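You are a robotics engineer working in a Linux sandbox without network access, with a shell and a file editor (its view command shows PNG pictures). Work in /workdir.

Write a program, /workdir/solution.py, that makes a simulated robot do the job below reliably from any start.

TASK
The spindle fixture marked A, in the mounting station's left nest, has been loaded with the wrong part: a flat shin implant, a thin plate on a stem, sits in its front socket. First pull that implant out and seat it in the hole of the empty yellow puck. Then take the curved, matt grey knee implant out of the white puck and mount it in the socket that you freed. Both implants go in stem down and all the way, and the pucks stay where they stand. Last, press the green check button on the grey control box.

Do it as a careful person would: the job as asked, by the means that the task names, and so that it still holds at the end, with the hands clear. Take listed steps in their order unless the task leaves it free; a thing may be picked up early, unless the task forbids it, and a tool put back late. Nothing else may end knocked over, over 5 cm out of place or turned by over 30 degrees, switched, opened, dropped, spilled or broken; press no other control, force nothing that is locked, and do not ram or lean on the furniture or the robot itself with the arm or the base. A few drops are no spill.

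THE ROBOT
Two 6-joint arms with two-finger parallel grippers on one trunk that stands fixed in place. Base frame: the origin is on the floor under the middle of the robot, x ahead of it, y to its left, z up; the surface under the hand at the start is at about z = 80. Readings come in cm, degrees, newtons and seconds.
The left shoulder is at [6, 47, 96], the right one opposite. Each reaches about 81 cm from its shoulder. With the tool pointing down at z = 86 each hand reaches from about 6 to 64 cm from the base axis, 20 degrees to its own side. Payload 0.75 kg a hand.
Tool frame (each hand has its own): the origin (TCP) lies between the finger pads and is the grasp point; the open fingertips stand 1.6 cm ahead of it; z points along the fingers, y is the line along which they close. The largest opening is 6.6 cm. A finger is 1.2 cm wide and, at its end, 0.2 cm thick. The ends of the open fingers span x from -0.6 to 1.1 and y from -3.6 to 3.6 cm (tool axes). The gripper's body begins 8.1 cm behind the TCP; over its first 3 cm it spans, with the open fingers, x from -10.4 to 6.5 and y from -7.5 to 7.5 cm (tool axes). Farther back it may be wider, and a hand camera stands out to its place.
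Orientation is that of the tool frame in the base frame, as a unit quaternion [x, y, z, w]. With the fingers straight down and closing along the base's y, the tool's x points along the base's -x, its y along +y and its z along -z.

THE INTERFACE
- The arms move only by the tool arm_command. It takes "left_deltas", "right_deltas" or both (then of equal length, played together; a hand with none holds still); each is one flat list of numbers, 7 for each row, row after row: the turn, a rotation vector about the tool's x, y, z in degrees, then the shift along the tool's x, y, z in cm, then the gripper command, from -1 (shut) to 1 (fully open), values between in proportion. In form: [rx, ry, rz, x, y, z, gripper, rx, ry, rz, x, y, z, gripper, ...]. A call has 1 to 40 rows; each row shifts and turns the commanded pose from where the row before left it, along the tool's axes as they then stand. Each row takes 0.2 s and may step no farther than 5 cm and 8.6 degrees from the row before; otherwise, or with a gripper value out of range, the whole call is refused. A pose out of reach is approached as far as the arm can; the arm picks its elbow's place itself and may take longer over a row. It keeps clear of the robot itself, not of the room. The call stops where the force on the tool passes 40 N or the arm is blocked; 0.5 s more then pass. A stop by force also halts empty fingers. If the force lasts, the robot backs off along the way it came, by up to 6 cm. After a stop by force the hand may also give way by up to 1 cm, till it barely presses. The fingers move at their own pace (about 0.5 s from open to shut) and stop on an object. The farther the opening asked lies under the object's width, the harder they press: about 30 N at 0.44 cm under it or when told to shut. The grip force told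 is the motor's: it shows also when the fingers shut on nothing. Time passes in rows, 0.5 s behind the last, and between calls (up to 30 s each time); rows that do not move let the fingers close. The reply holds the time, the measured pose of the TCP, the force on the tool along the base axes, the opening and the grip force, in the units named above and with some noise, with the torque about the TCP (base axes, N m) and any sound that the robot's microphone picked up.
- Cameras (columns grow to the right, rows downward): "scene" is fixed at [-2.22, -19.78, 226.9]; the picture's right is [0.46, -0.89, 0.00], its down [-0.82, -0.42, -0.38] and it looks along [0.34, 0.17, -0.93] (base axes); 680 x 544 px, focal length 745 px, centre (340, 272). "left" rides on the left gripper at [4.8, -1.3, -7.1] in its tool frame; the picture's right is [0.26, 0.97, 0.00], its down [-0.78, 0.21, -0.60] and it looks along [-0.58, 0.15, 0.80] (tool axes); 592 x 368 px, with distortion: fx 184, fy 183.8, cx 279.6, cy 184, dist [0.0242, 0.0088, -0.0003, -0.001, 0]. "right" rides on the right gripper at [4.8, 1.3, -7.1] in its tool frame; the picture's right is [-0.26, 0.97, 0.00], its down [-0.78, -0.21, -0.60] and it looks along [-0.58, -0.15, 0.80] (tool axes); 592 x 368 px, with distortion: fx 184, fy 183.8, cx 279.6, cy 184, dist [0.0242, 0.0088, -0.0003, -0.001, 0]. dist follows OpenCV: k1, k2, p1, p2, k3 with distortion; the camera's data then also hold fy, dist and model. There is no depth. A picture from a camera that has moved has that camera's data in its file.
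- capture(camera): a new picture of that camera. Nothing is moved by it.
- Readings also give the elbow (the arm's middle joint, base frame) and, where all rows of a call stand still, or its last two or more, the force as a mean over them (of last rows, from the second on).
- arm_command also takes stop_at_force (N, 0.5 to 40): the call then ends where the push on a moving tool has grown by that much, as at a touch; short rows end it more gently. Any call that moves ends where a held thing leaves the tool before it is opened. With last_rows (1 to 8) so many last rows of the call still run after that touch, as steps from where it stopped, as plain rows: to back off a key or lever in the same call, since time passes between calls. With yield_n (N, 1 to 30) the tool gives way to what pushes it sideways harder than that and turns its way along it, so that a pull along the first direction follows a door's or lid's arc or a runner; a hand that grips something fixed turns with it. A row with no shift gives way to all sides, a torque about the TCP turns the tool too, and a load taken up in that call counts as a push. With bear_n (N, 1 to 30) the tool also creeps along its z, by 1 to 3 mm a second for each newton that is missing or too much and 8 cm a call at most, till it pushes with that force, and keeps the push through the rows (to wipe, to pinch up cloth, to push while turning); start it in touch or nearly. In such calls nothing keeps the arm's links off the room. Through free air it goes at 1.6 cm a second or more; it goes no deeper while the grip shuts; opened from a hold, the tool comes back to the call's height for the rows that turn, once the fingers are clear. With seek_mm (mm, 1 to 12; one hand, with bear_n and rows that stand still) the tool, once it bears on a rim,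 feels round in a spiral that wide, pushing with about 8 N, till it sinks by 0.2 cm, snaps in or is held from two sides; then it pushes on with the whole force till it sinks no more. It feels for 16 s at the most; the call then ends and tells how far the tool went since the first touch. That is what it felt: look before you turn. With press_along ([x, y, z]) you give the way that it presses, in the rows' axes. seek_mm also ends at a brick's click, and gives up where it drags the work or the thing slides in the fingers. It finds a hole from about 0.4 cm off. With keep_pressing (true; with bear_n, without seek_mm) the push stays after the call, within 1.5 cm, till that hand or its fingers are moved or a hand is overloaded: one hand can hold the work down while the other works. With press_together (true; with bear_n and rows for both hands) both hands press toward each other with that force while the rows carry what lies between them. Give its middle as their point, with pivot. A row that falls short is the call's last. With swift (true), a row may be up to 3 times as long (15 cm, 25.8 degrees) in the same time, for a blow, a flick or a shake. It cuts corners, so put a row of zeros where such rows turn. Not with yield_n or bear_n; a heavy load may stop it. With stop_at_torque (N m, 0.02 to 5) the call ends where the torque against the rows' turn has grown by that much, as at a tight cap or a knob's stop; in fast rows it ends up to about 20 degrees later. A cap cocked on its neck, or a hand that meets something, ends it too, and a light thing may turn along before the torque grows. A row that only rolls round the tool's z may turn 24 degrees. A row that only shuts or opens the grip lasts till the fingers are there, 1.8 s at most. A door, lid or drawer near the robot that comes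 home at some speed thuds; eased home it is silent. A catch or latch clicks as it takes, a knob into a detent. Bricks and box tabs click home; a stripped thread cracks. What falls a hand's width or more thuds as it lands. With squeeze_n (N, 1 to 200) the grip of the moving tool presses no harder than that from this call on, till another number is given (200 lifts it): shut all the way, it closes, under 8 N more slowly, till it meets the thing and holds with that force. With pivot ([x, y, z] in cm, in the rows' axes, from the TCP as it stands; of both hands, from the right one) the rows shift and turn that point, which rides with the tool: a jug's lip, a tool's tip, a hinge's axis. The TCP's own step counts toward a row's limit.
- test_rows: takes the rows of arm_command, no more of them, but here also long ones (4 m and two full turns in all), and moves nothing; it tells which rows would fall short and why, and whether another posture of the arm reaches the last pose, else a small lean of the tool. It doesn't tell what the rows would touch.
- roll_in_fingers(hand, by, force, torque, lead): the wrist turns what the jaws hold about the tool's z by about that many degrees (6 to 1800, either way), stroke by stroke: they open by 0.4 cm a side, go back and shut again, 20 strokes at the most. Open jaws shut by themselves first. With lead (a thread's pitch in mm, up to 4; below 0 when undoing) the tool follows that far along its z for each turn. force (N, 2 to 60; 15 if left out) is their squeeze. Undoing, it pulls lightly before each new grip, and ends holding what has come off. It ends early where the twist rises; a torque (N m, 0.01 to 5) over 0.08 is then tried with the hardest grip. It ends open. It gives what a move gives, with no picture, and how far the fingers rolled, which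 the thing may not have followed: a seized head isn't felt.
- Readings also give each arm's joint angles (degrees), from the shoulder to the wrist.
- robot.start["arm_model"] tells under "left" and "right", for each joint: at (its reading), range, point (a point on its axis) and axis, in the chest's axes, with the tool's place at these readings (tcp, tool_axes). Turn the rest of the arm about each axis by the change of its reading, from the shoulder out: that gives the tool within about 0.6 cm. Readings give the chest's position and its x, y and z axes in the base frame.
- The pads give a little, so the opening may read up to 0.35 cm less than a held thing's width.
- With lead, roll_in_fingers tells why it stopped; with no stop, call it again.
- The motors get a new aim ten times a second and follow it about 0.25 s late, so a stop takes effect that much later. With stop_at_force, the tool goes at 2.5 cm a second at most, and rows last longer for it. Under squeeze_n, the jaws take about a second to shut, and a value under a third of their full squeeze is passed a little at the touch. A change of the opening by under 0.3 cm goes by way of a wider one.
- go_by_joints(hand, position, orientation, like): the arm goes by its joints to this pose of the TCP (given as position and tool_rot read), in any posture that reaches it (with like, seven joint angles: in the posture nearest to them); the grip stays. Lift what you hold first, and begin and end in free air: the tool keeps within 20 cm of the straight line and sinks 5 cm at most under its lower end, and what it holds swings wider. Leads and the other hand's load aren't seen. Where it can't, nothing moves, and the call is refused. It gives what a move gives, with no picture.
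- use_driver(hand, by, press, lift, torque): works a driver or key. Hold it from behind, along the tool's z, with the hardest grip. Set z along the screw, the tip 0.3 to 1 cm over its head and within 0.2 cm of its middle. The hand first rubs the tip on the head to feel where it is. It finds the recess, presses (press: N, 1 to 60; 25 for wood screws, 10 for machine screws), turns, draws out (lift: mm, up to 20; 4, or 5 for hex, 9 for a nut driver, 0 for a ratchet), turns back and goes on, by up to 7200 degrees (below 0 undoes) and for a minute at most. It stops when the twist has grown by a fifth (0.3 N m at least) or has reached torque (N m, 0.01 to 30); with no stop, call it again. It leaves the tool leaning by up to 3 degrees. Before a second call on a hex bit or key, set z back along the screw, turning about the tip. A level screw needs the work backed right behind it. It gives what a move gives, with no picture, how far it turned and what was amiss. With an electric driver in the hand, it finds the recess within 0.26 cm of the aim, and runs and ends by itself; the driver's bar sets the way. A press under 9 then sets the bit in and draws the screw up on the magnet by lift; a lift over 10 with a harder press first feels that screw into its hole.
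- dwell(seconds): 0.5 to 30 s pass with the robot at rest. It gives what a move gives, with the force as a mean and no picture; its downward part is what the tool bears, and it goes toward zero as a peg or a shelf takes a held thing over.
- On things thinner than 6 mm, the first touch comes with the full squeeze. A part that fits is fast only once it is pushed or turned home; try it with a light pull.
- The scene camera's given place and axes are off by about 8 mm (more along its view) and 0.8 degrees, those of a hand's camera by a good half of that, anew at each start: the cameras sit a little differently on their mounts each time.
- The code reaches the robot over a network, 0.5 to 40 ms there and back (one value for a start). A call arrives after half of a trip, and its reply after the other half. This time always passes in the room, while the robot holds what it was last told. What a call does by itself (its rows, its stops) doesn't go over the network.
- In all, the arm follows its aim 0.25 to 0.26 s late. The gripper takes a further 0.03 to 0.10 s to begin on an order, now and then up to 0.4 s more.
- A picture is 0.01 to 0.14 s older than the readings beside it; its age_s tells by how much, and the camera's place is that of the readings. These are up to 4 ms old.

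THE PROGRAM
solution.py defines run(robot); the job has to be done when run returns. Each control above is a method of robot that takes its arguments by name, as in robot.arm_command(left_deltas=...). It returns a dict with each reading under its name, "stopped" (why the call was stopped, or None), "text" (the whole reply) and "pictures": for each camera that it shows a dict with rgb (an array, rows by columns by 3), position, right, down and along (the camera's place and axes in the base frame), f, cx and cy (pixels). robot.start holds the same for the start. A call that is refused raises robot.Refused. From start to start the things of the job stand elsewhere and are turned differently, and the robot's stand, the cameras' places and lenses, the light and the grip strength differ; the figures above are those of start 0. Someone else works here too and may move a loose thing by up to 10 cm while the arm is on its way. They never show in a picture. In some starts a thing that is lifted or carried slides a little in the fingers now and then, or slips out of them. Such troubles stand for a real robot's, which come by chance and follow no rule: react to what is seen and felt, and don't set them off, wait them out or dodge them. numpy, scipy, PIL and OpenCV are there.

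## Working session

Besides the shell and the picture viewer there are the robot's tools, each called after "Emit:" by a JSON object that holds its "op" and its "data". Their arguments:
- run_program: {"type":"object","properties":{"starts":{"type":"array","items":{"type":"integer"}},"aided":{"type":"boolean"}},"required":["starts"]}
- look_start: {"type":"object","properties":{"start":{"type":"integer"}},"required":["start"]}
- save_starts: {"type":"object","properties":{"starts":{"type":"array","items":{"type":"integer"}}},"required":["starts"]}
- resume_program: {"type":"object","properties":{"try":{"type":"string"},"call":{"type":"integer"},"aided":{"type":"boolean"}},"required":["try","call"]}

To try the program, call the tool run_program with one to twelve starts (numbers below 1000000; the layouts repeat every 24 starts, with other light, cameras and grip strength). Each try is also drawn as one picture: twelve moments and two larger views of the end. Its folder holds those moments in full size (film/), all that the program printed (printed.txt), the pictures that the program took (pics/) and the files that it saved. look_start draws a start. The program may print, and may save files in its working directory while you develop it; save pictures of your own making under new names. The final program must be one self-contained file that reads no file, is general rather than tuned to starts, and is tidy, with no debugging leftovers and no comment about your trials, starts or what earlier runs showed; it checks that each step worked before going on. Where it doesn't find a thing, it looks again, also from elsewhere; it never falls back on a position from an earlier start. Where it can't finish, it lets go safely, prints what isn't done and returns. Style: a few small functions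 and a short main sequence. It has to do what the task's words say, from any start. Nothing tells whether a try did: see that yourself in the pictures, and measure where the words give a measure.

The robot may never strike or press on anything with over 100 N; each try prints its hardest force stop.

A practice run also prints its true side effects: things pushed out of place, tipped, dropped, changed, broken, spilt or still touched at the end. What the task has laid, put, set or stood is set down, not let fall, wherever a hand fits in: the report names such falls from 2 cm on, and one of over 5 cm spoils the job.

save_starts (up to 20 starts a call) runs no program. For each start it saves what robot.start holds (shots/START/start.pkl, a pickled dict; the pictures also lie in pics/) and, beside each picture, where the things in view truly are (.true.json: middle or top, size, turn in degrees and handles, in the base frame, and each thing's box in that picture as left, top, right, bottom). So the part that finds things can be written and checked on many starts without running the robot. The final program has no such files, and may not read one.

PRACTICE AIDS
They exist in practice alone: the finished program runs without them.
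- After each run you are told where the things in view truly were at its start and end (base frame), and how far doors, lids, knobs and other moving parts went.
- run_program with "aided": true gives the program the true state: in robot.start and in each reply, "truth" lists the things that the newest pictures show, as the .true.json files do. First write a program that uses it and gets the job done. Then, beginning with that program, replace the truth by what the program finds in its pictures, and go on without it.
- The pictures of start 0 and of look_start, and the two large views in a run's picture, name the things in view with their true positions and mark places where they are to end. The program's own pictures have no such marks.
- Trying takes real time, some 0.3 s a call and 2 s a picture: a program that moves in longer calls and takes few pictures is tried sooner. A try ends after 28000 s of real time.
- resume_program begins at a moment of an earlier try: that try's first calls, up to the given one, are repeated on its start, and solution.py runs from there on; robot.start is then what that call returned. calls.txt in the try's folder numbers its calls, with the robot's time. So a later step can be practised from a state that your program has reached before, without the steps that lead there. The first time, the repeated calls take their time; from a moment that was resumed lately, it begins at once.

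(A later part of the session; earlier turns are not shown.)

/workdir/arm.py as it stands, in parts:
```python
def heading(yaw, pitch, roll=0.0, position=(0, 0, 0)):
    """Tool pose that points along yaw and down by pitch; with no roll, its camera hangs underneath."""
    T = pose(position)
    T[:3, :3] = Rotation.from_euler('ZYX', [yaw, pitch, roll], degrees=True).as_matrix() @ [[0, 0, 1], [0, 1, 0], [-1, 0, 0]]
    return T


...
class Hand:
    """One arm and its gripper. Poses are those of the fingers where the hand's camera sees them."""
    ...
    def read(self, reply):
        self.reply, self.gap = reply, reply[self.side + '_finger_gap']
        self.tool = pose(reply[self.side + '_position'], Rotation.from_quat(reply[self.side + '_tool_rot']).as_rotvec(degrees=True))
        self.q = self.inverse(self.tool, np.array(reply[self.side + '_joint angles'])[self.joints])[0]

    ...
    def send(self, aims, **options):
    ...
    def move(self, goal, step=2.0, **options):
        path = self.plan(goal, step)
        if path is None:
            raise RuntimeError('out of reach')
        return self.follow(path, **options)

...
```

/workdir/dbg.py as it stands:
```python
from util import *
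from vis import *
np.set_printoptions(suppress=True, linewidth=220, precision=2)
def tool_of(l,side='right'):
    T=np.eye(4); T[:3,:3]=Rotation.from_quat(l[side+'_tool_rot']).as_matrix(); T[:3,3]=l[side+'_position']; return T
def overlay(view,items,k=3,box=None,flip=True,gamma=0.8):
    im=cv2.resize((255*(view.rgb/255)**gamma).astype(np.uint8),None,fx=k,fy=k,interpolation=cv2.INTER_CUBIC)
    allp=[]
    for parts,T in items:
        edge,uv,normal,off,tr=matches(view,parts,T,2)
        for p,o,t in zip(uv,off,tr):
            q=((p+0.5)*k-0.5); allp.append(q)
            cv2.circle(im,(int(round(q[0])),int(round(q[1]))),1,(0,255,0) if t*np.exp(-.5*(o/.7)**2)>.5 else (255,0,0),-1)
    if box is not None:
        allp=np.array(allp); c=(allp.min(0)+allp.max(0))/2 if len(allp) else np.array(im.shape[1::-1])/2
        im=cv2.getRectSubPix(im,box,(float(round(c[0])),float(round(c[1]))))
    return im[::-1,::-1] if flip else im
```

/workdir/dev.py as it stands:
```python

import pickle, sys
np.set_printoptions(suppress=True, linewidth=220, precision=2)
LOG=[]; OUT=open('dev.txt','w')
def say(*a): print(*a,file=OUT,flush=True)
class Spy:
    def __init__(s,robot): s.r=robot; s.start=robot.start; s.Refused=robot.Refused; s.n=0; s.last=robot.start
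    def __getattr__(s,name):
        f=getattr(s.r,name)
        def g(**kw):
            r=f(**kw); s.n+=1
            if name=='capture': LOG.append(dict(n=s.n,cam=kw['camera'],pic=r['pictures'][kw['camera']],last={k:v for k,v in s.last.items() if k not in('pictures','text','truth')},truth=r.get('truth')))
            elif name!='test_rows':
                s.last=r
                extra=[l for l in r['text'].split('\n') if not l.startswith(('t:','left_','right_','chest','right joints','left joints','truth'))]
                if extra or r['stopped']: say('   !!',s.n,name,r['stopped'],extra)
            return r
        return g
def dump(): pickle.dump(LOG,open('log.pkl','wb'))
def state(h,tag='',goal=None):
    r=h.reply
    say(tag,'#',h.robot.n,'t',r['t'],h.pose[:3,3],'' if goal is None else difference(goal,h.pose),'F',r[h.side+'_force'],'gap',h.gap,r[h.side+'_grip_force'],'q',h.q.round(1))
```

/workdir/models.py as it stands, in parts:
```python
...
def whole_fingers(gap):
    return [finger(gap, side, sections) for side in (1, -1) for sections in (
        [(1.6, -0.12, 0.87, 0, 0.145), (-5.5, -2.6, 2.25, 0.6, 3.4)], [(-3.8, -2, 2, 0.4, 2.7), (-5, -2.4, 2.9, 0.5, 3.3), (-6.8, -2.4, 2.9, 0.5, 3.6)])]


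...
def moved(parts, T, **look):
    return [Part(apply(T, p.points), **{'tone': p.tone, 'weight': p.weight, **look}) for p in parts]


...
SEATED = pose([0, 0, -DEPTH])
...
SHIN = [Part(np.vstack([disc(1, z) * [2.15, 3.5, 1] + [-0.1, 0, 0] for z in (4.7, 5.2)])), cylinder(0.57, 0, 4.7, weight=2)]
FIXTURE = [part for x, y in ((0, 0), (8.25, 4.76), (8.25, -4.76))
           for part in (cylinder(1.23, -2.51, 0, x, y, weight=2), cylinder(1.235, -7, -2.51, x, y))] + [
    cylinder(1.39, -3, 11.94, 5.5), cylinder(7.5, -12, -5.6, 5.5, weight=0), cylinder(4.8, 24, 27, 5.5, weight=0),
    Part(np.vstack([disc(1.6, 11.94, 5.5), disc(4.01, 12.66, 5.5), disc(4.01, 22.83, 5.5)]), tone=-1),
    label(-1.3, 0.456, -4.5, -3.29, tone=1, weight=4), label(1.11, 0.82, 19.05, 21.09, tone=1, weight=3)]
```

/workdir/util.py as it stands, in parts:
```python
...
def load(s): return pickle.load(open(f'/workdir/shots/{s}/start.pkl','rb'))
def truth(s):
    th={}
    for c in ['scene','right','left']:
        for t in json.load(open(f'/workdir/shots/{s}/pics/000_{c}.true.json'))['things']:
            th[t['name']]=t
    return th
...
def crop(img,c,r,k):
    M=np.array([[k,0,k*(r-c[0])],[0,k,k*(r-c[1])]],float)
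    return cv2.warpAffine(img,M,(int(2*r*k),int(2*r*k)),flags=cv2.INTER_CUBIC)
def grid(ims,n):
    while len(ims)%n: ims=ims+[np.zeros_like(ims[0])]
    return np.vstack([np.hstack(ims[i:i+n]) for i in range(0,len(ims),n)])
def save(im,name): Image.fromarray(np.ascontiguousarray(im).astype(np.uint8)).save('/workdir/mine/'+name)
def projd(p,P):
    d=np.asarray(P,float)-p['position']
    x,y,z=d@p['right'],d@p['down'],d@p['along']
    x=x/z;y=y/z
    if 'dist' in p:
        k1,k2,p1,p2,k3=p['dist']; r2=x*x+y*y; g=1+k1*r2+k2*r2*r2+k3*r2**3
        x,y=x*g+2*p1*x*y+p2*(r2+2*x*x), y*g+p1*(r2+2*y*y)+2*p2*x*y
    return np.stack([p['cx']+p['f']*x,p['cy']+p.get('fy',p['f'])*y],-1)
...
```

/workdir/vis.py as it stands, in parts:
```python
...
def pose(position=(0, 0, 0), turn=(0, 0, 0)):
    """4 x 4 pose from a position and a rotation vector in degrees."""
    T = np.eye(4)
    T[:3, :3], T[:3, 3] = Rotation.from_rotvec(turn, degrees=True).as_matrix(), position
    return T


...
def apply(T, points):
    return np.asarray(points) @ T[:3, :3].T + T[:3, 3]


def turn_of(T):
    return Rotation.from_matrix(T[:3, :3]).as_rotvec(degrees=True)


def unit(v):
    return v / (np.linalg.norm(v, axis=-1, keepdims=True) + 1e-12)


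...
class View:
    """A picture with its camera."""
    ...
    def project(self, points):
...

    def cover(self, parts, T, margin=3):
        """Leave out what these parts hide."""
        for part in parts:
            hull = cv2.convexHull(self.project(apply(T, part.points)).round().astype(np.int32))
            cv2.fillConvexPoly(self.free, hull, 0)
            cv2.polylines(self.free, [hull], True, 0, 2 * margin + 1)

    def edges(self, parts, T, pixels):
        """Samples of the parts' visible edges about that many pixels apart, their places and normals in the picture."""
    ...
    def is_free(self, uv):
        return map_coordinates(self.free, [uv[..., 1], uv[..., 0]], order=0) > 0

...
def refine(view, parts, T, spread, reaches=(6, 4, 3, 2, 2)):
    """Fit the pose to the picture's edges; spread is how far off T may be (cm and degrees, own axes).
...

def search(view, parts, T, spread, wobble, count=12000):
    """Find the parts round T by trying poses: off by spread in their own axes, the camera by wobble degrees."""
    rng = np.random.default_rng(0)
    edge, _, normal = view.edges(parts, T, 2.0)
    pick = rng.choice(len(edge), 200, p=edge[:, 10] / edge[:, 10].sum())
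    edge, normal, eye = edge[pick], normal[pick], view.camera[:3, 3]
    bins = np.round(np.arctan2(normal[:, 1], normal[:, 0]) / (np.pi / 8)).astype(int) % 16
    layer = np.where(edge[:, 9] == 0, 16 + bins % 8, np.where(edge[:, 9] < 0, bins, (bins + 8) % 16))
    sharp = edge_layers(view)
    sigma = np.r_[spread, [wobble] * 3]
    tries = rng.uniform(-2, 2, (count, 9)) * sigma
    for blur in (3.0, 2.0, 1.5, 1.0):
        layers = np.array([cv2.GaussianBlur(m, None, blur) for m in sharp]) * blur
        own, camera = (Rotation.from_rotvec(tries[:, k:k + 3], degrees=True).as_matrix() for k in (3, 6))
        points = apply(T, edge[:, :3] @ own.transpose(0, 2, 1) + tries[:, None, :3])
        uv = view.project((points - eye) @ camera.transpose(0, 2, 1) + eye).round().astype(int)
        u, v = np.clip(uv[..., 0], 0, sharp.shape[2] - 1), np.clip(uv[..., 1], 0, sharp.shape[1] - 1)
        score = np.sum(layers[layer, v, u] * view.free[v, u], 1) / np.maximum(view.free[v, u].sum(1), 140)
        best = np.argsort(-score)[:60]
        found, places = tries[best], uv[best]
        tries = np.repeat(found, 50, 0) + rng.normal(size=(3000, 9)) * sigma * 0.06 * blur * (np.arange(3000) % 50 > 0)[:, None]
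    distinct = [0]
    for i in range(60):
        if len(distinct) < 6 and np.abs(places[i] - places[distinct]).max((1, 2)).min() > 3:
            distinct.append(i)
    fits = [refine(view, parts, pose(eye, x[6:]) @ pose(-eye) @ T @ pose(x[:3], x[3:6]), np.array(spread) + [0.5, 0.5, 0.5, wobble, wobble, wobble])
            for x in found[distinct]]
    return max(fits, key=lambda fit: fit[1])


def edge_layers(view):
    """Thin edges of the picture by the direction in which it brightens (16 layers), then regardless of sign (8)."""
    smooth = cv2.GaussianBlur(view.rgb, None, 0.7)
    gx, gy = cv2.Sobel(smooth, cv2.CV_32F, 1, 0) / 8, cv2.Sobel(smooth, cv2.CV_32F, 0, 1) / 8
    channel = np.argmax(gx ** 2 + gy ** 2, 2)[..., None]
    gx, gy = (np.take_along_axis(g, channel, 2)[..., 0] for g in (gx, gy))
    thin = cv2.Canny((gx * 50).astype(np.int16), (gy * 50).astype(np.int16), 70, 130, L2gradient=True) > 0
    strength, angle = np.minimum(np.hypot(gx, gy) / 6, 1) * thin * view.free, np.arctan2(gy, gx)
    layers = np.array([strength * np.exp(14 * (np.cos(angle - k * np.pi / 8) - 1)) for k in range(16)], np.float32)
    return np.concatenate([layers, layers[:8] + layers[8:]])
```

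```bash
cd /workdir && cat > t1.py <<'EOF'
from dbg import *
exec(open('models.py').read())
L=pickle.load(open('runs/006_start1/log.pkl','rb'))
ims=[]
for i in (18,24,28,29,30,27):
    l=L[i]; p=l['pic']; c=projd(p,[44,-11,87])
    ims.append(crop(p['rgb'],c,90,2.6)[::-1,::-1])
save(grid(ims,3),'a.png')
EOF
python t1.py
```

```text
(no output)
```

View /workdir/mine/a.png

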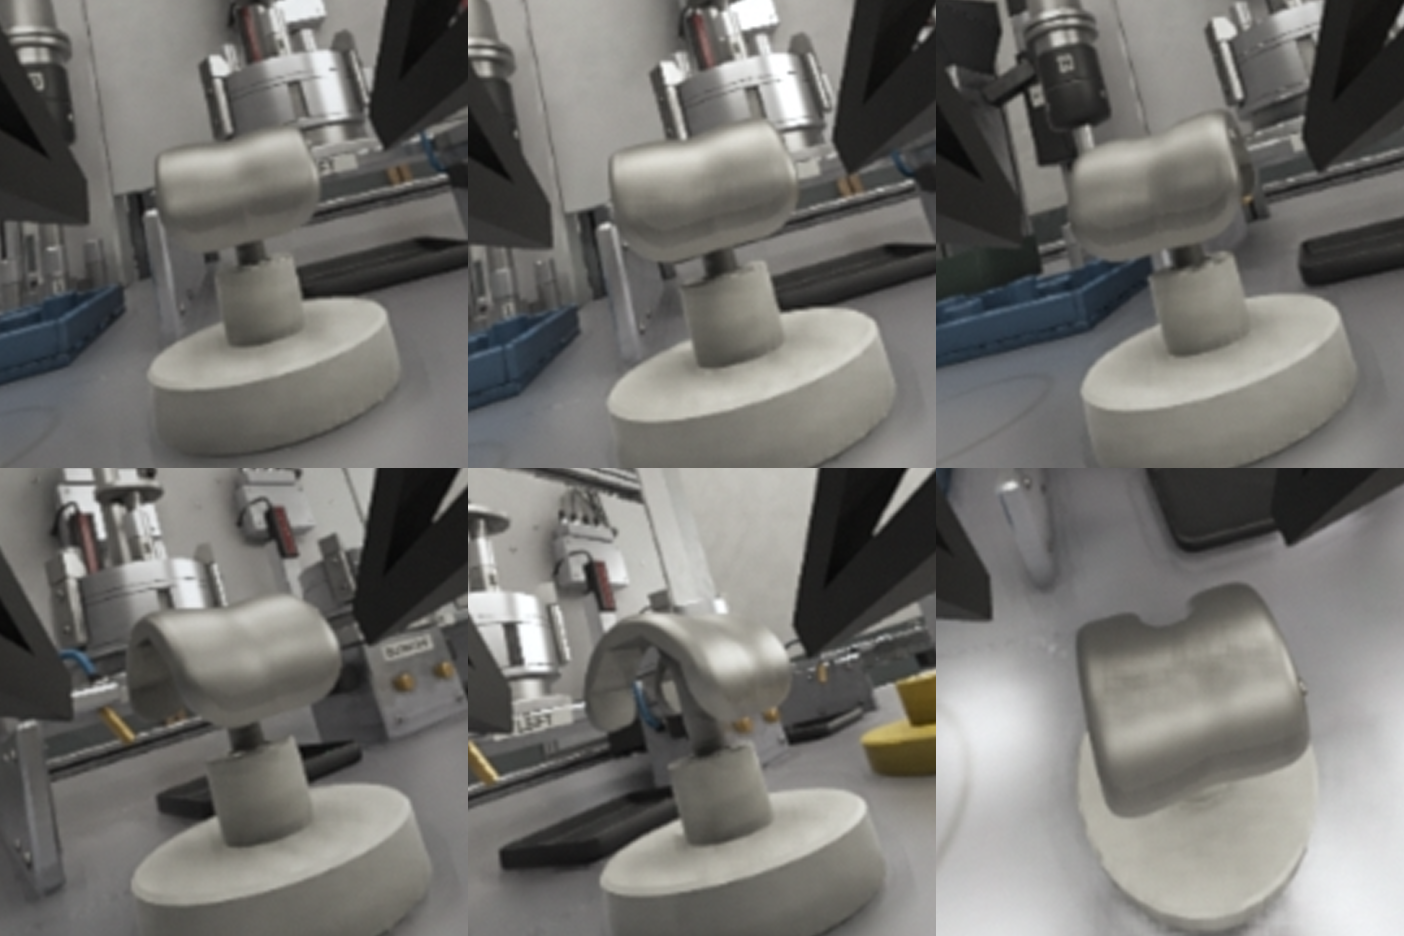

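```bash
cd /workdir && python - <<'EOF'
s=open('vis.py').read()
s=s.replace('''    def cover(self, parts, T, margin=3):''','''    def rays(self, uv):
        d = self.data
        K = np.array([[d['f'], 0, d['cx']], [0, d.get('fy', d['f']), d['cy']], [0, 0, 1]])
        xy = cv2.undistortPoints(np.reshape(uv, (-1, 1, 2)).astype(float), K, np.array(d.get('dist', [0] * 5), float))[:, 0]
        return np.c_[xy, np.ones(len(xy))] @ self.camera[:3, :3].T

    def levelling_turn(self, doubt):
        """The turn of the camera, of about doubt degrees, that puts the station's straight edges along the base axes."""
        ends = cv2.createLineSegmentDetector().detect(cv2.cvtColor(self.data['rgb'], cv2.COLOR_RGB2GRAY))[0].reshape(-1, 2, 2)
        length = np.linalg.norm(ends[:, 0] - ends[:, 1], axis=1)
        keep = (length > 12) & self.is_free(ends.mean(1))
        planes = unit(np.cross(self.rays(ends[keep, 0]), self.rays(ends[keep, 1])))
        rng, best = np.random.default_rng(0), np.zeros(3)
        for spread, scale in ((doubt, 1.5), (1.5, 0.8), (0.5, 0.5), (0.15, 0.5)):
            turns = best + rng.normal(size=(1500, 3)) * spread
            miss = np.degrees(np.abs(planes @ Rotation.from_rotvec(turns, degrees=True).as_matrix().transpose(0, 2, 1)).min(2))
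            score = np.exp(-0.5 * (miss / scale) ** 2) @ np.minimum(length[keep], 80) - 60 * np.sum((turns / doubt) ** 2, 1)
            best = turns[score.argmax()]
        return best

    def cover(self, parts, T, margin=3):''')
a=s.index('def search('); b=s.index('def edge_layers')
s=s[:a]+'''def search(view, parts, T, spread, count=8000):
    """Find the parts by trying poses up to twice spread away from T, then fit the best of them."""
    rng, spread = np.random.default_rng(0), np.array(spread)
    edge, _, normal = view.edges(parts, T, 2.0)
    pick = rng.choice(len(edge), 200, p=edge[:, 10] / edge[:, 10].sum())
    edge, normal = edge[pick], normal[pick]
    bins = np.round(np.arctan2(normal[:, 1], normal[:, 0]) / (np.pi / 8)).astype(int) % 16
    layer = np.where(edge[:, 9] == 0, 16 + bins % 8, np.where(edge[:, 9] < 0, bins, (bins + 8) % 16))
    sharp = edge_layers(view)
    tries = rng.uniform(-2, 2, (count, 6)) * spread
    for blur in (3.0, 2.0, 1.0):
        layers = np.array([cv2.GaussianBlur(m, None, blur) for m in sharp]) * blur
        turned = edge[:, :3] @ Rotation.from_rotvec(tries[:, 3:], degrees=True).as_matrix().transpose(0, 2, 1)
        uv = view.project(apply(T, turned + tries[:, None, :3])).round().astype(int)
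        u, v = np.clip(uv[..., 0], 0, sharp.shape[2] - 1), np.clip(uv[..., 1], 0, sharp.shape[1] - 1)
        score = np.sum(layers[layer, v, u] * view.free[v, u], 1) / np.maximum(view.free[v, u].sum(1), 140)
        best = np.argsort(-score)[:60]
        found, places = tries[best], uv[best]
        tries = np.repeat(found, 40, 0) + rng.normal(size=(2400, 6)) * spread * 0.05 * blur * (np.arange(2400) % 40 > 0)[:, None]
    distinct = [0]
    for i in range(60):
        if len(distinct) < 5 and np.abs(places[i] - places[distinct]).max((1, 2)).min() > 3:
            distinct.append(i)
    return max((refine(view, parts, T @ pose(x[:3], x[3:]), spread) for x in found[distinct]), key=lambda fit: fit[1])


'''+s[b:]
open('vis.py','w').write(s)
EOF
cat >> dbg.py <<'EOF'
exec(open('/workdir/models.py').read())
def levelled(l,side='right',pivot=0.0,off=(0,0,0)):
    v=View(l['pic']); tool=tool_of(l['last'],side); v.cover(whole_fingers(l['last'][side+'_finger_gap']),tool@pose(off),6)
    turn=v.levelling_turn(5); c=apply(tool,[0,0,-pivot])
    B=pose(c,turn)@pose(-c); v.camera=B@v.camera; v.tool=B@tool; v.turn=turn
    return v
EOF
cat > t2.py <<'EOF'
from dbg import *
import time
rows=[];V=[];TT=[]
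for r,idx in [('006_start0',range(16)),('006_start1',range(16)),('007_start0',[1,2])]:
    L=pickle.load(open(f'runs/{r}/log.pkl','rb')); s=int(r[-1])
    tr=np.array(truth(s)['fixture A socket 1']['top'])+[0,0,2.6]
    for i in idx:
        v=levelled(L[i]); t=time.time()
        T,sh=search(v,FIXTURE+moved(SHIN,SEATED),pose(tr),[1,1,1,.2,.2,.5])
        print(r,i,v.turn,T[:3,3]-tr,turn_of(T),round(sh,2),round(time.time()-t,2), np.cross(np.radians(v.turn),v.tool[:3,2])*10)
        V.append(v);TT.append(T)
pickle.dump((V,TT),open('mine/fix.pkl','wb'))
EOF
python t2.py
```

```text
006_start0 0 [ 5.89  2.81 -4.09] [0.41 0.79 0.71] [-0.   -0.09 -0.18] 0.73 0.76 [-0.27 -0.03 -0.41]
006_start0 1 [ 6.11  2.41 -4.27] [0.03 1.57 0.9 ] [ 0.01 -0.09 -0.27] 0.75 0.61 [-0.17 -0.37 -0.44]
006_start0 2 [ 6.22  2.21 -4.21] [-0.01  1.66  0.8 ] [-0.03 -0.14 -0.26] 0.75 0.59 [-0.15 -0.37 -0.41]
006_start0 3 [ 6.13  2.21 -4.53] [-0.05  1.71  0.74] [ 0.02 -0.09 -0.21] 0.73 0.75 [-0.13 -0.39 -0.36]
006_start0 4 [ 6.31  1.9  -4.4 ] [0.03 1.66 0.77] [ 0.05 -0.16 -0.32] 0.72 0.58 [-0.16 -0.36 -0.38]
006_start0 5 [ 6.35  2.14 -4.08] [0.   1.58 0.84] [-0.01 -0.09 -0.31] 0.75 0.56 [-0.16 -0.34 -0.43]
006_start0 6 [ 6.16  2.3  -4.1 ] [-0.    1.64  0.73] [-0.12 -0.11 -0.2 ] 0.73 0.65 [-0.14 -0.34 -0.41]
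006_start0 7 [ 6.09  2.03 -4.22] [0.02 1.72 0.73] [-0.15 -0.05 -0.05] 0.72 0.61 [-0.15 -0.34 -0.37]
006_start0 8 [ 6.14  2.07 -4.4 ] [0.04 1.69 0.81] [-0.04 -0.24 -0.14] 0.71 0.59 [-0.16 -0.35 -0.39]
006_start0 9 [ 6.23  2.04 -3.93] [-0.09  1.86  0.8 ] [-0.15 -0.06 -0.1 ] 0.72 0.73 [-0.11 -0.43 -0.39]
006_start0 10 [ 6.27  2.19 -3.92] [0.03 1.62 0.8 ] [-0.08 -0.17 -0.2 ] 0.72 0.61 [-0.15 -0.3  -0.4 ]
006_start0 11 [ 6.21  2.62 -3.51] [0.23 1.12 0.73] [ 0.03 -0.05 -0.19] 0.73 0.62 [-0.23  0.   -0.41]
006_start0 12 [ 6.39  3.06 -3.53] [0.18 1.33 0.33] [ 0.06  0.02 -0.18] 0.74 0.82 [-0.1  -0.05 -0.22]
006_start0 13 [ 6.44  3.02 -3.18] [ 0.26  1.09 -0.07] [-0.02  0.21 -0.15] 0.74 0.63 [-0.05  0.14  0.02]
006_start0 14 [ 5.99  2.05 -3.55] [-0.14  1.59  1.15] [-0.08 -0.17 -0.17] 0.74 0.61 [-0.22 -0.33 -0.56]
006_start0 15 [ 5.54  2.71 -4.36] [0.08 1.24 0.87] [-0.13  0.23 -0.15] 0.76 0.77 [-0.26 -0.2  -0.45]
006_start1 0 [ 2.42 -0.54  1.31] [ 1.58 -0.5  -0.6 ] [-0.16  0.27 -0.04] 0.76 0.57 [0.04 0.41 0.1 ]
006_start1 1 [1.88 1.01 2.2 ] [ 1.98 -0.46  0.09] [-0.12 -0.06 -0.05] 0.74 0.57 [-0.07  0.46 -0.15]
006_start1 2 [1.94 0.69 2.03] [ 1.98 -0.49  0.09] [-0.05 -0.02 -0.29] 0.75 0.8 [-0.05  0.44 -0.1 ]
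006_start1 3 [1.94 0.97 1.94] [ 1.92 -0.39  0.02] [-0.1   0.05 -0.32] 0.74 0.59 [-0.08  0.43 -0.13]
006_start1 4 [2.04 0.67 1.97] [ 1.89 -0.54  0.  ] [ 0.1   0.12 -0.3 ] 0.72 0.59 [-0.04  0.44 -0.1 ]
006_start1 5 [1.98 0.49 2.11] [ 1.97 -0.55  0.1 ] [-0.03 -0.13 -0.22] 0.74 0.8 [-0.03  0.45 -0.08]
006_start1 6 [1.93 0.66 2.19] [ 1.92 -0.48  0.06] [-0.12  0.01 -0.14] 0.74 0.6 [-0.05  0.46 -0.09]
006_start1 7 [2.06 0.89 2.04] [ 1.89 -0.46  0.03] [-0.01  0.17 -0.16] 0.74 0.55 [-0.07  0.45 -0.13]
006_start1 8 [1.9  0.8  2.08] [ 1.94 -0.45  0.03] [-0.11  0.   -0.18] 0.75 0.52 [-0.06  0.45 -0.12]
006_start1 9 [1.67 1.17 2.21] [ 1.96 -0.41  0.29] [-0.15  0.04 -0.16] 0.75 0.42 [-0.06  0.44 -0.18]
006_start1 10 [1.85 0.4  2.09] [ 1.98 -0.47 -0.04] [-0.09 -0.06 -0.2 ] 0.75 0.43 [-0.03  0.44 -0.05]
006_start1 11 [ 2.06 -0.9   1.47] [ 1.73 -0.37 -0.54] [-0.01 -0.02 -0.18] 0.72 0.44 [0.06 0.39 0.15]
006_start1 12 [ 1.97 -0.81  1.31] [ 1.71  0.   -0.78] [-0.12 -0.03  0.22] 0.73 0.59 [-0.    0.34  0.21]
006_start1 13 [ 1.7  -1.54 -0.77] [ 1.21  0.59 -0.96] [-0.03  0.26 -0.04] 0.73 0.44 [0.18 0.03 0.32]
006_start1 14 [1.81 0.47 2.16] [ 1.78 -0.62  0.24] [-0.11  0.07 -0.45] 0.74 0.43 [ 0.03  0.43 -0.12]
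006_start1 15 [2.35 0.12 1.66] [ 1.71 -0.61 -0.29] [ 0.13  0.36 -0.26] 0.76 0.43 [-0.02  0.44 -0.01]
007_start0 1 [ 6.1   2.04 -4.15] [-0.19  1.88  0.84] [-0.09  0.05 -0.05] 0.77 0.56 [-0.11 -0.48 -0.4 ]
007_start0 2 [ 6.18  2.03 -3.76] [-0.32  1.48  0.92] [-0.22 -0.19 -1.03] 0.34 0.55 [-0.06 -0.61 -0.42]
```

```bash
cd /workdir && cat > t2.py <<'EOF'
from dbg import *
L=pickle.load(open('runs/007_start0/log.pkl','rb'))
tr=np.array([69.5,-19,105.6]); ims=[]
for i in (1,2):
    v=levelled(L[i],pivot=20,off=[-0.39,-0.32,0.55])
    P=FIXTURE+moved(SHIN,SEATED)
    T,sh=search(v,P,pose(tr),[1,1,1,.2,.2,.5]); print(T[:3,3]-tr,sh)
    v.rgb=v.rgb*(0.6+0.4*v.free[...,None])+40*(1-v.free[...,None])*np.array([1,0,0],np.float32)
    im=overlay(v,[(P,T)],2.5,None,flip=False)
    ims.append(np.rot90(im,-1)[:1200] if i==2 else np.pad(np.rot90(im,2)[:,300:1200],((0,280),(0,0),(0,0))))
save(np.hstack(ims),'a.png')
EOF
python t2.py
```

```text
[-0.37  0.85  0.09] 0.7879178967759903
[-0.32  1.71  0.17] 0.6831778458123339
```

View /workdir/mine/a.png

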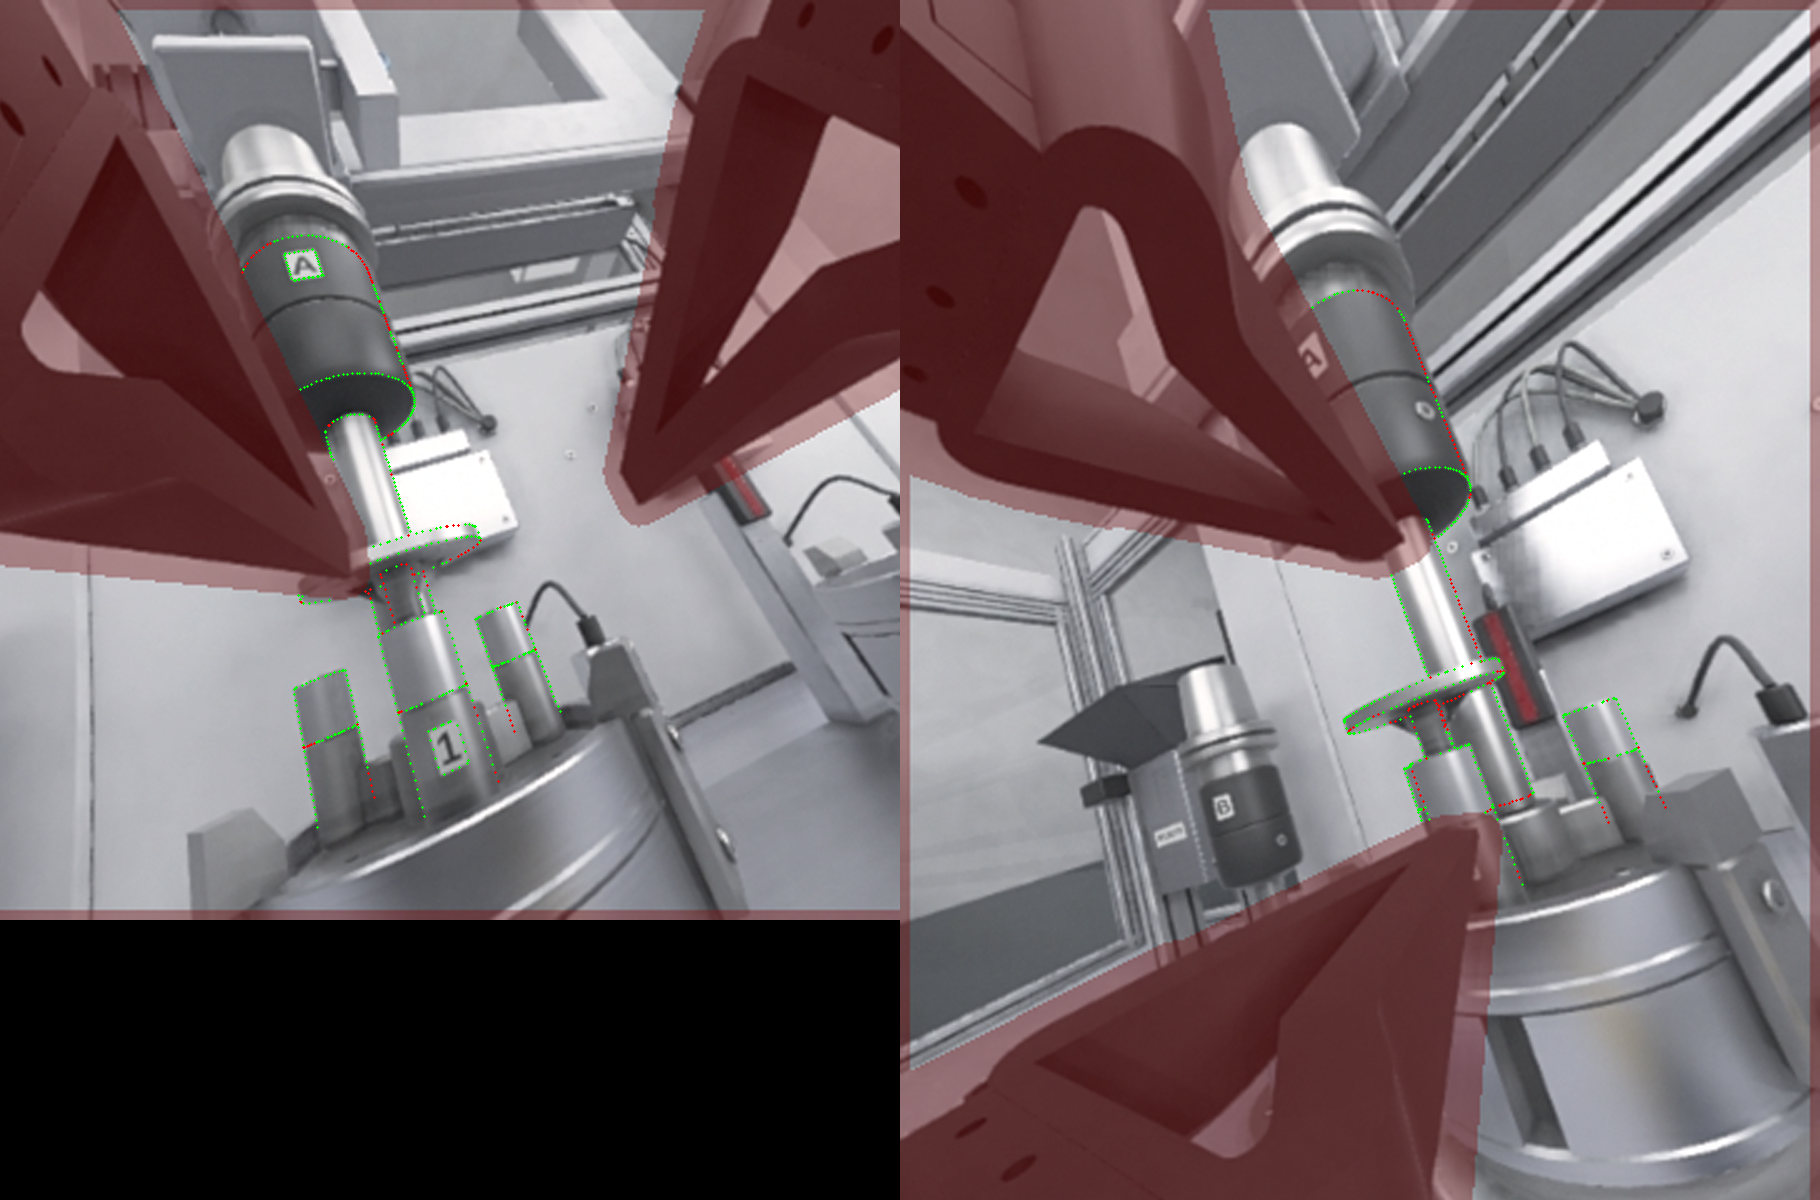

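```bash
cd /workdir && cat > exp.py <<'EOF'
def run(robot):
    robot=Spy(robot); h=Hand(robot,'right')
    try:
        h.move(heading(0,30,0,[50,-25,112]))
        for base in (heading(5,20,0,[62,-19,112]),heading(-30,0,-90,[43,-36,96])):
            h.move(base); state(h,'base',base)
            for j,st in ((0,0.08),(1,0.25),(2,0.15),(3,0.15),(4,0.15)):
                q0=h.q.copy(); rows=[]; lead0=h.aim[j]-h.q[j]
                for d in [1]*(14 if j==1 else 10)+[-1]*(14 if j==1 else 10)+[1]*4:
                    a=h.aim.copy(); a[j]+=d*st; h.send([a,a]); rows.append(np.r_[h.aim[j]-q0[j],h.q-q0])
                rows=np.array(rows)
                say('joint',j); say(' aim',rows[:,0]); say(' q  ',rows[:,1+j]); say(' others',np.ptp(rows[:,1:],axis=0))
    finally: dump()
EOF
cat vis.py models.py arm.py dev.py exp.py > solution.py
```

```text
(no output)
```

Emit:
{"op": "run_program", "data": {"starts": [1], "aided": true}}

```text
start 1: the program ran to its end; ended at 250 s after 259 calls; force stops 0; side effects: none; picture: runs/008_start1/film.png
truly, at the start (base frame, cm): flat shin implant middle [69.4, -19.0, 105.6], turned -90.0 degrees; yellow puck socket top [40.5, -28.4, 82.0], turned -93.0 degrees; matt knee implant middle [44.0, -11.0, 85.9], turned -90.0 degrees; fixture A socket 1 top [69.5, -19.0, 103.0], turned -90.0 degrees; check button middle [61.7, 35.0, 86.8], slid to -0.0 (shut 0.0, open 0.5); carrier puck middle [40.5, -28.4, 82.3], turned -93.0 degrees; emergency stop button middle [62.7, 52.8, 88.7], slid to 0.0 (shut 0.0, open 0.9); nest selector switch middle [62.0, 46.5, 87.1], turned to -40.0 degrees (shut -40.0, open 40.0); turn button middle [61.7, 40.5, 86.8], slid to -0.0 (shut 0.0, open 0.5)
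truly, at the end (base frame, cm): flat shin implant middle [69.4, -19.0, 105.6], turned -90.0 degrees; yellow puck socket top [40.5, -28.4, 82.0], turned -93.0 degrees; matt knee implant middle [44.0, -11.0, 85.9], turned -90.0 degrees; fixture A socket 1 top [69.5, -19.0, 103.0], turned -90.0 degrees; check button middle [61.7, 35.0, 86.8], slid to -0.0 (shut 0.0, open 0.5); carrier puck middle [40.5, -28.4, 82.3], turned -93.0 degrees; carrier puck middle [44.0, -11.0, 82.3], turned -90.0 degrees; catch tray middle [60.5, -20.0, 80.7], turned -90.0 degrees; catch tray middle [60.5, -52.0, 80.7], turned -90.0 degrees; middle table drawer middle [47.0, -24.3, 66.5], slid to 0.0 (shut 0.0, open 38.0); right turning nest middle [75.0, -51.0, 95.9], turned to 0.0 degrees (shut 0.0, open 360.0); left turning nest middle [75.0, -19.0, 95.9], turned to -0.0 degrees (shut 0.0, open 360.0); emergency stop button middle [62.7, 52.8, 88.7], slid to 0.0 (shut 0.0, open 0.9); nest selector switch middle [62.0, 46.5, 87.1], turned to -40.0 degrees (shut -40.0, open 40.0); turn button middle [61.7, 40.5, 86.8], slid to -0.0 (shut 0.0, open 0.5)
truly, parts that move: check button slides from 0 (shut) to 5 (open) mm: -0 at the start, -0 to -0 on the way, -0 at the end; emergency stop button slides from 0 (shut) to 9 (open) mm: 0 at the start, 0 to 0 on the way, 0 at the end; nest selector switch turns from -40 (shut) to 40 (open) degrees: -40 at the start, -40 to -40 on the way, -40 at the end; turn button slides from 0 (shut) to 5 (open) mm: -0 at the start, -0 to -0 on the way, -0 at the end; left turning nest turns from 0 (shut) to 360 (open) degrees: -0 at the start, -0 to -0 on the way, -0 at the end; right turning nest turns from 0 (shut) to 360 (open) degrees: 0 at the start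, 0 to 0 on the way, 0 at the end; hold-down plate slides from 0 (shut) to 80 (open) mm: -0 at the start, -0 to -0 on the way, -0 at the end; middle table drawer slides from 0 (shut) to 380 (open) mm: 0 at the start, 0 to 0 on the way, 0 at the end
```

```bash
cd /workdir && cat runs/008_start1/dev.txt
```

```text
base # 2 t 7.3 [ 62.19 -19.11 111.23] [ 0.19 -0.11 -0.77 -0.7   0.43 -0.03] F [-14.9, -9.1, -2.1] gap 6.58 0.0 q [ 35.1  20.6  76.7 -62.5  32.2  69.3]
joint 0
 aim [-0.03  0.05  0.13  0.21  0.29  0.37  0.45  0.53  0.61  0.69  0.61  0.53  0.45  0.37  0.29  0.21  0.13  0.05 -0.03 -0.11 -0.03  0.05  0.13  0.21]
 q   [ 0.01  0.04  0.04  0.21  0.25  0.28  0.28  0.35  0.51  0.7   0.66  0.67  0.64  0.59  0.51  0.29  0.25  0.01  0.02 -0.07 -0.02 -0.02  0.02  0.14]
 others [0.77 0.35 0.89 1.2  0.54 1.51]
joint 1
 aim [-0.1   0.15  0.4   0.65  0.9   1.15  1.4   1.65  1.9   2.15  2.4   2.65  2.9   3.15  2.9   2.65  2.4   2.15  1.9   1.65  1.4   1.15  0.9   0.65  0.4   0.15 -0.1  -0.35 -0.1   0.15  0.4   0.65]
 q   [0.04 0.2  0.35 0.49 0.87 1.2  1.48 1.83 2.13 2.15 2.53 2.69 3.09 3.3  3.35 3.37 3.39 3.36 3.37 3.33 3.34 3.3  3.3  3.03 2.82 2.75 2.23 1.89 1.84 1.86 1.78 1.79]
 others [0.21 3.34 0.34 1.68 0.61 1.66]
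joint 2
 aim [-0.02  0.13  0.28  0.43  0.58  0.73  0.88  1.03  1.18  1.33  1.18  1.03  0.88  0.73  0.58  0.43  0.28  0.13 -0.02 -0.17 -0.02  0.13  0.28  0.43]
 q   [0.08 0.25 0.25 0.31 0.73 0.85 0.94 1.01 1.04 1.44 1.47 1.41 1.29 1.18 1.15 1.06 0.71 0.41 0.42 0.37 0.34 0.34 0.31 0.37]
 others [0.12 0.13 1.39 1.5  0.28 1.7 ]
joint 3
 aim [0.6  0.75 0.9  1.05 1.2  1.35 1.5  1.65 1.8  1.95 1.8  1.65 1.5  1.35 1.2  1.05 0.9  0.75 0.6  0.45 0.6  0.75 0.9  1.05]
 q   [ 0.5   0.49  0.26 -0.46 -0.04 -0.12  1.2   1.25  0.86  1.42  1.47  1.66  1.88  1.07  1.    1.21  0.51  0.53  0.64  0.53  0.53  0.49  0.45  0.34]
 others [0.07 0.16 0.57 2.34 0.5  1.92]
joint 4
 aim [ 0.05  0.2   0.35  0.5   0.65  0.8   0.95  1.1   1.25  1.4   1.25  1.1   0.95  0.8   0.65  0.5   0.35  0.2   0.05 -0.1   0.05  0.2   0.35  0.5 ]
 q   [-0.01  0.01 -0.02  0.58  0.54  0.54  1.09  0.97  0.97  1.06  1.05  1.14  1.02  1.07  1.05  1.06  1.06  0.58  0.62  0.64  0.4   0.54  0.55  0.34]
 others [0.07 0.11 0.44 1.45 1.16 1.48]
base # 131 t 132.1 [ 43.16 -35.87  96.13] [ 0.16  0.13  0.13  0.82 -0.28 -0.09] F [4.3, 1.6, 6.0] gap 6.58 0.1 q [  46.8   18.1  134.  -101.5   83.8   63.4]
joint 0
 aim [0.34 0.42 0.5  0.58 0.66 0.74 0.82 0.9  0.98 1.06 0.98 0.9  0.82 0.74 0.66 0.58 0.5  0.42 0.34 0.26 0.34 0.42 0.5  0.58]
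 q   [0.04 0.1  0.11 0.14 0.33 0.62 0.63 0.65 0.66 0.85 0.86 0.87 0.84 0.69 0.69 0.57 0.55 0.4  0.3  0.3  0.29 0.28 0.29 0.4 ]
 others [0.83 0.53 0.39 0.49 0.44 0.37]
joint 1
 aim [-0.    0.25  0.5   0.75  1.    1.25  1.5   1.75  2.    2.25  2.5   2.75  3.    3.25  3.    2.75  2.5   2.25  2.    1.75  1.5   1.25  1.    0.75  0.5   0.25 -0.   -0.25 -0.    0.25  0.5   0.75]
 q   [-0.04  0.32  0.45  0.82  1.24  1.28  1.47  1.97  2.01  2.47  2.8   3.    3.38  3.49  3.54  3.54  3.5   3.5   3.46  3.4   3.28  2.55  2.49  2.24  2.19  2.16  1.93  1.67  1.61  1.66  1.6   1.59]
 others [0.18 3.59 0.24 0.27 0.2  0.35]
joint 2
 aim [0.25 0.4  0.55 0.7  0.85 1.   1.15 1.3  1.45 1.6  1.45 1.3  1.15 1.   0.85 0.7  0.55 0.4  0.25 0.1  0.25 0.4  0.55 0.7 ]
 q   [ 0.02 -0.04  0.05  0.16  0.26  0.36  0.54  0.68  0.93  0.96  0.99  1.    1.11  1.09  1.09  1.04  0.91  0.78  0.65  0.59  0.53  0.52  0.47  0.47]
 others [0.2  0.14 1.14 0.25 0.17 0.33]
joint 3
 aim [0.38 0.53 0.68 0.83 0.98 1.13 1.28 1.43 1.58 1.73 1.58 1.43 1.28 1.13 0.98 0.83 0.68 0.53 0.38 0.23 0.38 0.53 0.68 0.83]
 q   [-0.02 -0.03  0.51  0.51  0.57  0.68  0.68  1.07  1.19  1.17  1.12  1.12  1.39  1.11  0.98  0.98  0.45  0.43  0.48 -0.23 -0.23 -0.23  0.26  0.27]
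 others [0.31 0.22 0.33 1.62 0.36 0.46]
joint 4
 aim [ 0.14  0.29  0.44  0.59  0.74  0.89  1.04  1.19  1.34  1.49  1.34  1.19  1.04  0.89  0.74  0.59  0.44  0.29  0.14 -0.01  0.14  0.29  0.44  0.59]
 q   [-0.01  0.    0.    0.34  0.43  0.43  0.99  1.01  1.    1.69  1.65  1.62  1.17  1.24  1.23  1.05  1.05  1.05  0.41  0.41  0.35  0.35  0.35  0.33]
 others [0.41 0.14 0.29 0.62 1.69 0.54]
```

```bash
cd /workdir && cat > exp.py <<'EOF'
def run(robot):
    robot=Spy(robot); h=Hand(robot,'right')
    def raw(): 
        r=h.reply; say(h.aim, np.array(r['right_joint angles'])[h.joints],h.q,r['right_position'],r['right_tool_rot'])
    try:
        h.move(heading(0,30,0,[50,-25,112]))
        h.move(heading(5,20,0,[62,-19,112]))
        for k in range(6): h.send([h.aim,h.aim]); raw()
        say()
        for d in [1]*10+[-1]*8:
            a=h.aim.copy(); a[3]+=d*0.15; h.send([a,a]); raw()
        say()
        for d in [1]*8:
            a=h.aim.copy(); a[0]+=d*0.08; h.send([a,a]); raw()
    finally: dump()
EOF
cat vis.py models.py arm.py dev.py exp.py > solution.py
```

```text
(no output)
```

Emit:
{"op": "run_program", "data": {"starts": [1], "aided": true}}

```text
start 1: the program ran to its end; ended at 37 s after 34 calls; force stops 0; side effects: none; picture: runs/009_start1/film.png
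truly, at the start (base frame, cm): flat shin implant middle [69.4, -19.0, 105.6], turned -90.0 degrees; yellow puck socket top [40.5, -28.4, 82.0], turned -93.0 degrees; matt knee implant middle [44.0, -11.0, 85.9], turned -90.0 degrees; fixture A socket 1 top [69.5, -19.0, 103.0], turned -90.0 degrees; check button middle [61.7, 35.0, 86.8], slid to -0.0 (shut 0.0, open 0.5); carrier puck middle [40.5, -28.4, 82.3], turned -93.0 degrees; emergency stop button middle [62.7, 52.8, 88.7], slid to 0.0 (shut 0.0, open 0.9); nest selector switch middle [62.0, 46.5, 87.1], turned to -40.0 degrees (shut -40.0, open 40.0); turn button middle [61.7, 40.5, 86.8], slid to -0.0 (shut 0.0, open 0.5)
truly, at the end (base frame, cm): flat shin implant middle [69.4, -19.0, 105.6], turned -90.0 degrees; yellow puck socket top [40.5, -28.4, 82.0], turned -93.0 degrees; matt knee implant middle [44.0, -11.0, 85.9], turned -90.0 degrees; fixture A socket 1 top [69.5, -19.0, 103.0], turned -90.0 degrees; check button middle [61.7, 35.0, 86.8], slid to -0.0 (shut 0.0, open 0.5); spindle fixture middle [75.0, -19.0, 119.0], turned -90.0 degrees; left turning nest middle [75.0, -19.0, 95.9], turned to -0.0 degrees (shut 0.0, open 360.0); catch tray middle [60.5, -20.0, 80.7], turned -90.0 degrees; carrier puck middle [44.0, -11.0, 82.3], turned -90.0 degrees; carrier puck middle [40.5, -28.4, 82.3], turned -93.0 degrees; spindle fixture middle [86.5, 11.0, 101.0], turned -70.0 degrees; right turning nest middle [75.0, -51.0, 95.9], turned to 0.0 degrees (shut 0.0, open 360.0); emergency stop button middle [62.7, 52.8, 88.7], slid to 0.0 (shut 0.0, open 0.9); nest selector switch middle [62.0, 46.5, 87.1], turned to -40.0 degrees (shut -40.0, open 40.0); hold-down plate middle [75.2, -19.0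, 152.3], slid to -0.0 (shut 0.0, open 8.0); turn button middle [61.7, 40.5, 86.8], slid to -0.0 (shut 0.0, open 0.5)
truly, parts that move: check button slides from 0 (shut) to 5 (open) mm: -0 at the start, -0 to -0 on the way, -0 at the end; emergency stop button slides from 0 (shut) to 9 (open) mm: 0 at the start, 0 to 0 on the way, 0 at the end; nest selector switch turns from -40 (shut) to 40 (open) degrees: -40 at the start, -40 to -40 on the way, -40 at the end; turn button slides from 0 (shut) to 5 (open) mm: -0 at the start, -0 to -0 on the way, -0 at the end; left turning nest turns from 0 (shut) to 360 (open) degrees: -0 at the start, -0 to -0 on the way, -0 at the end; right turning nest turns from 0 (shut) to 360 (open) degrees: 0 at the start, 0 to 0 on the way, 0 at the end; hold-down plate slides from 0 (shut) to 80 (open) mm: -0 at the start, -0 to -0 on the way, -0 at the end
```

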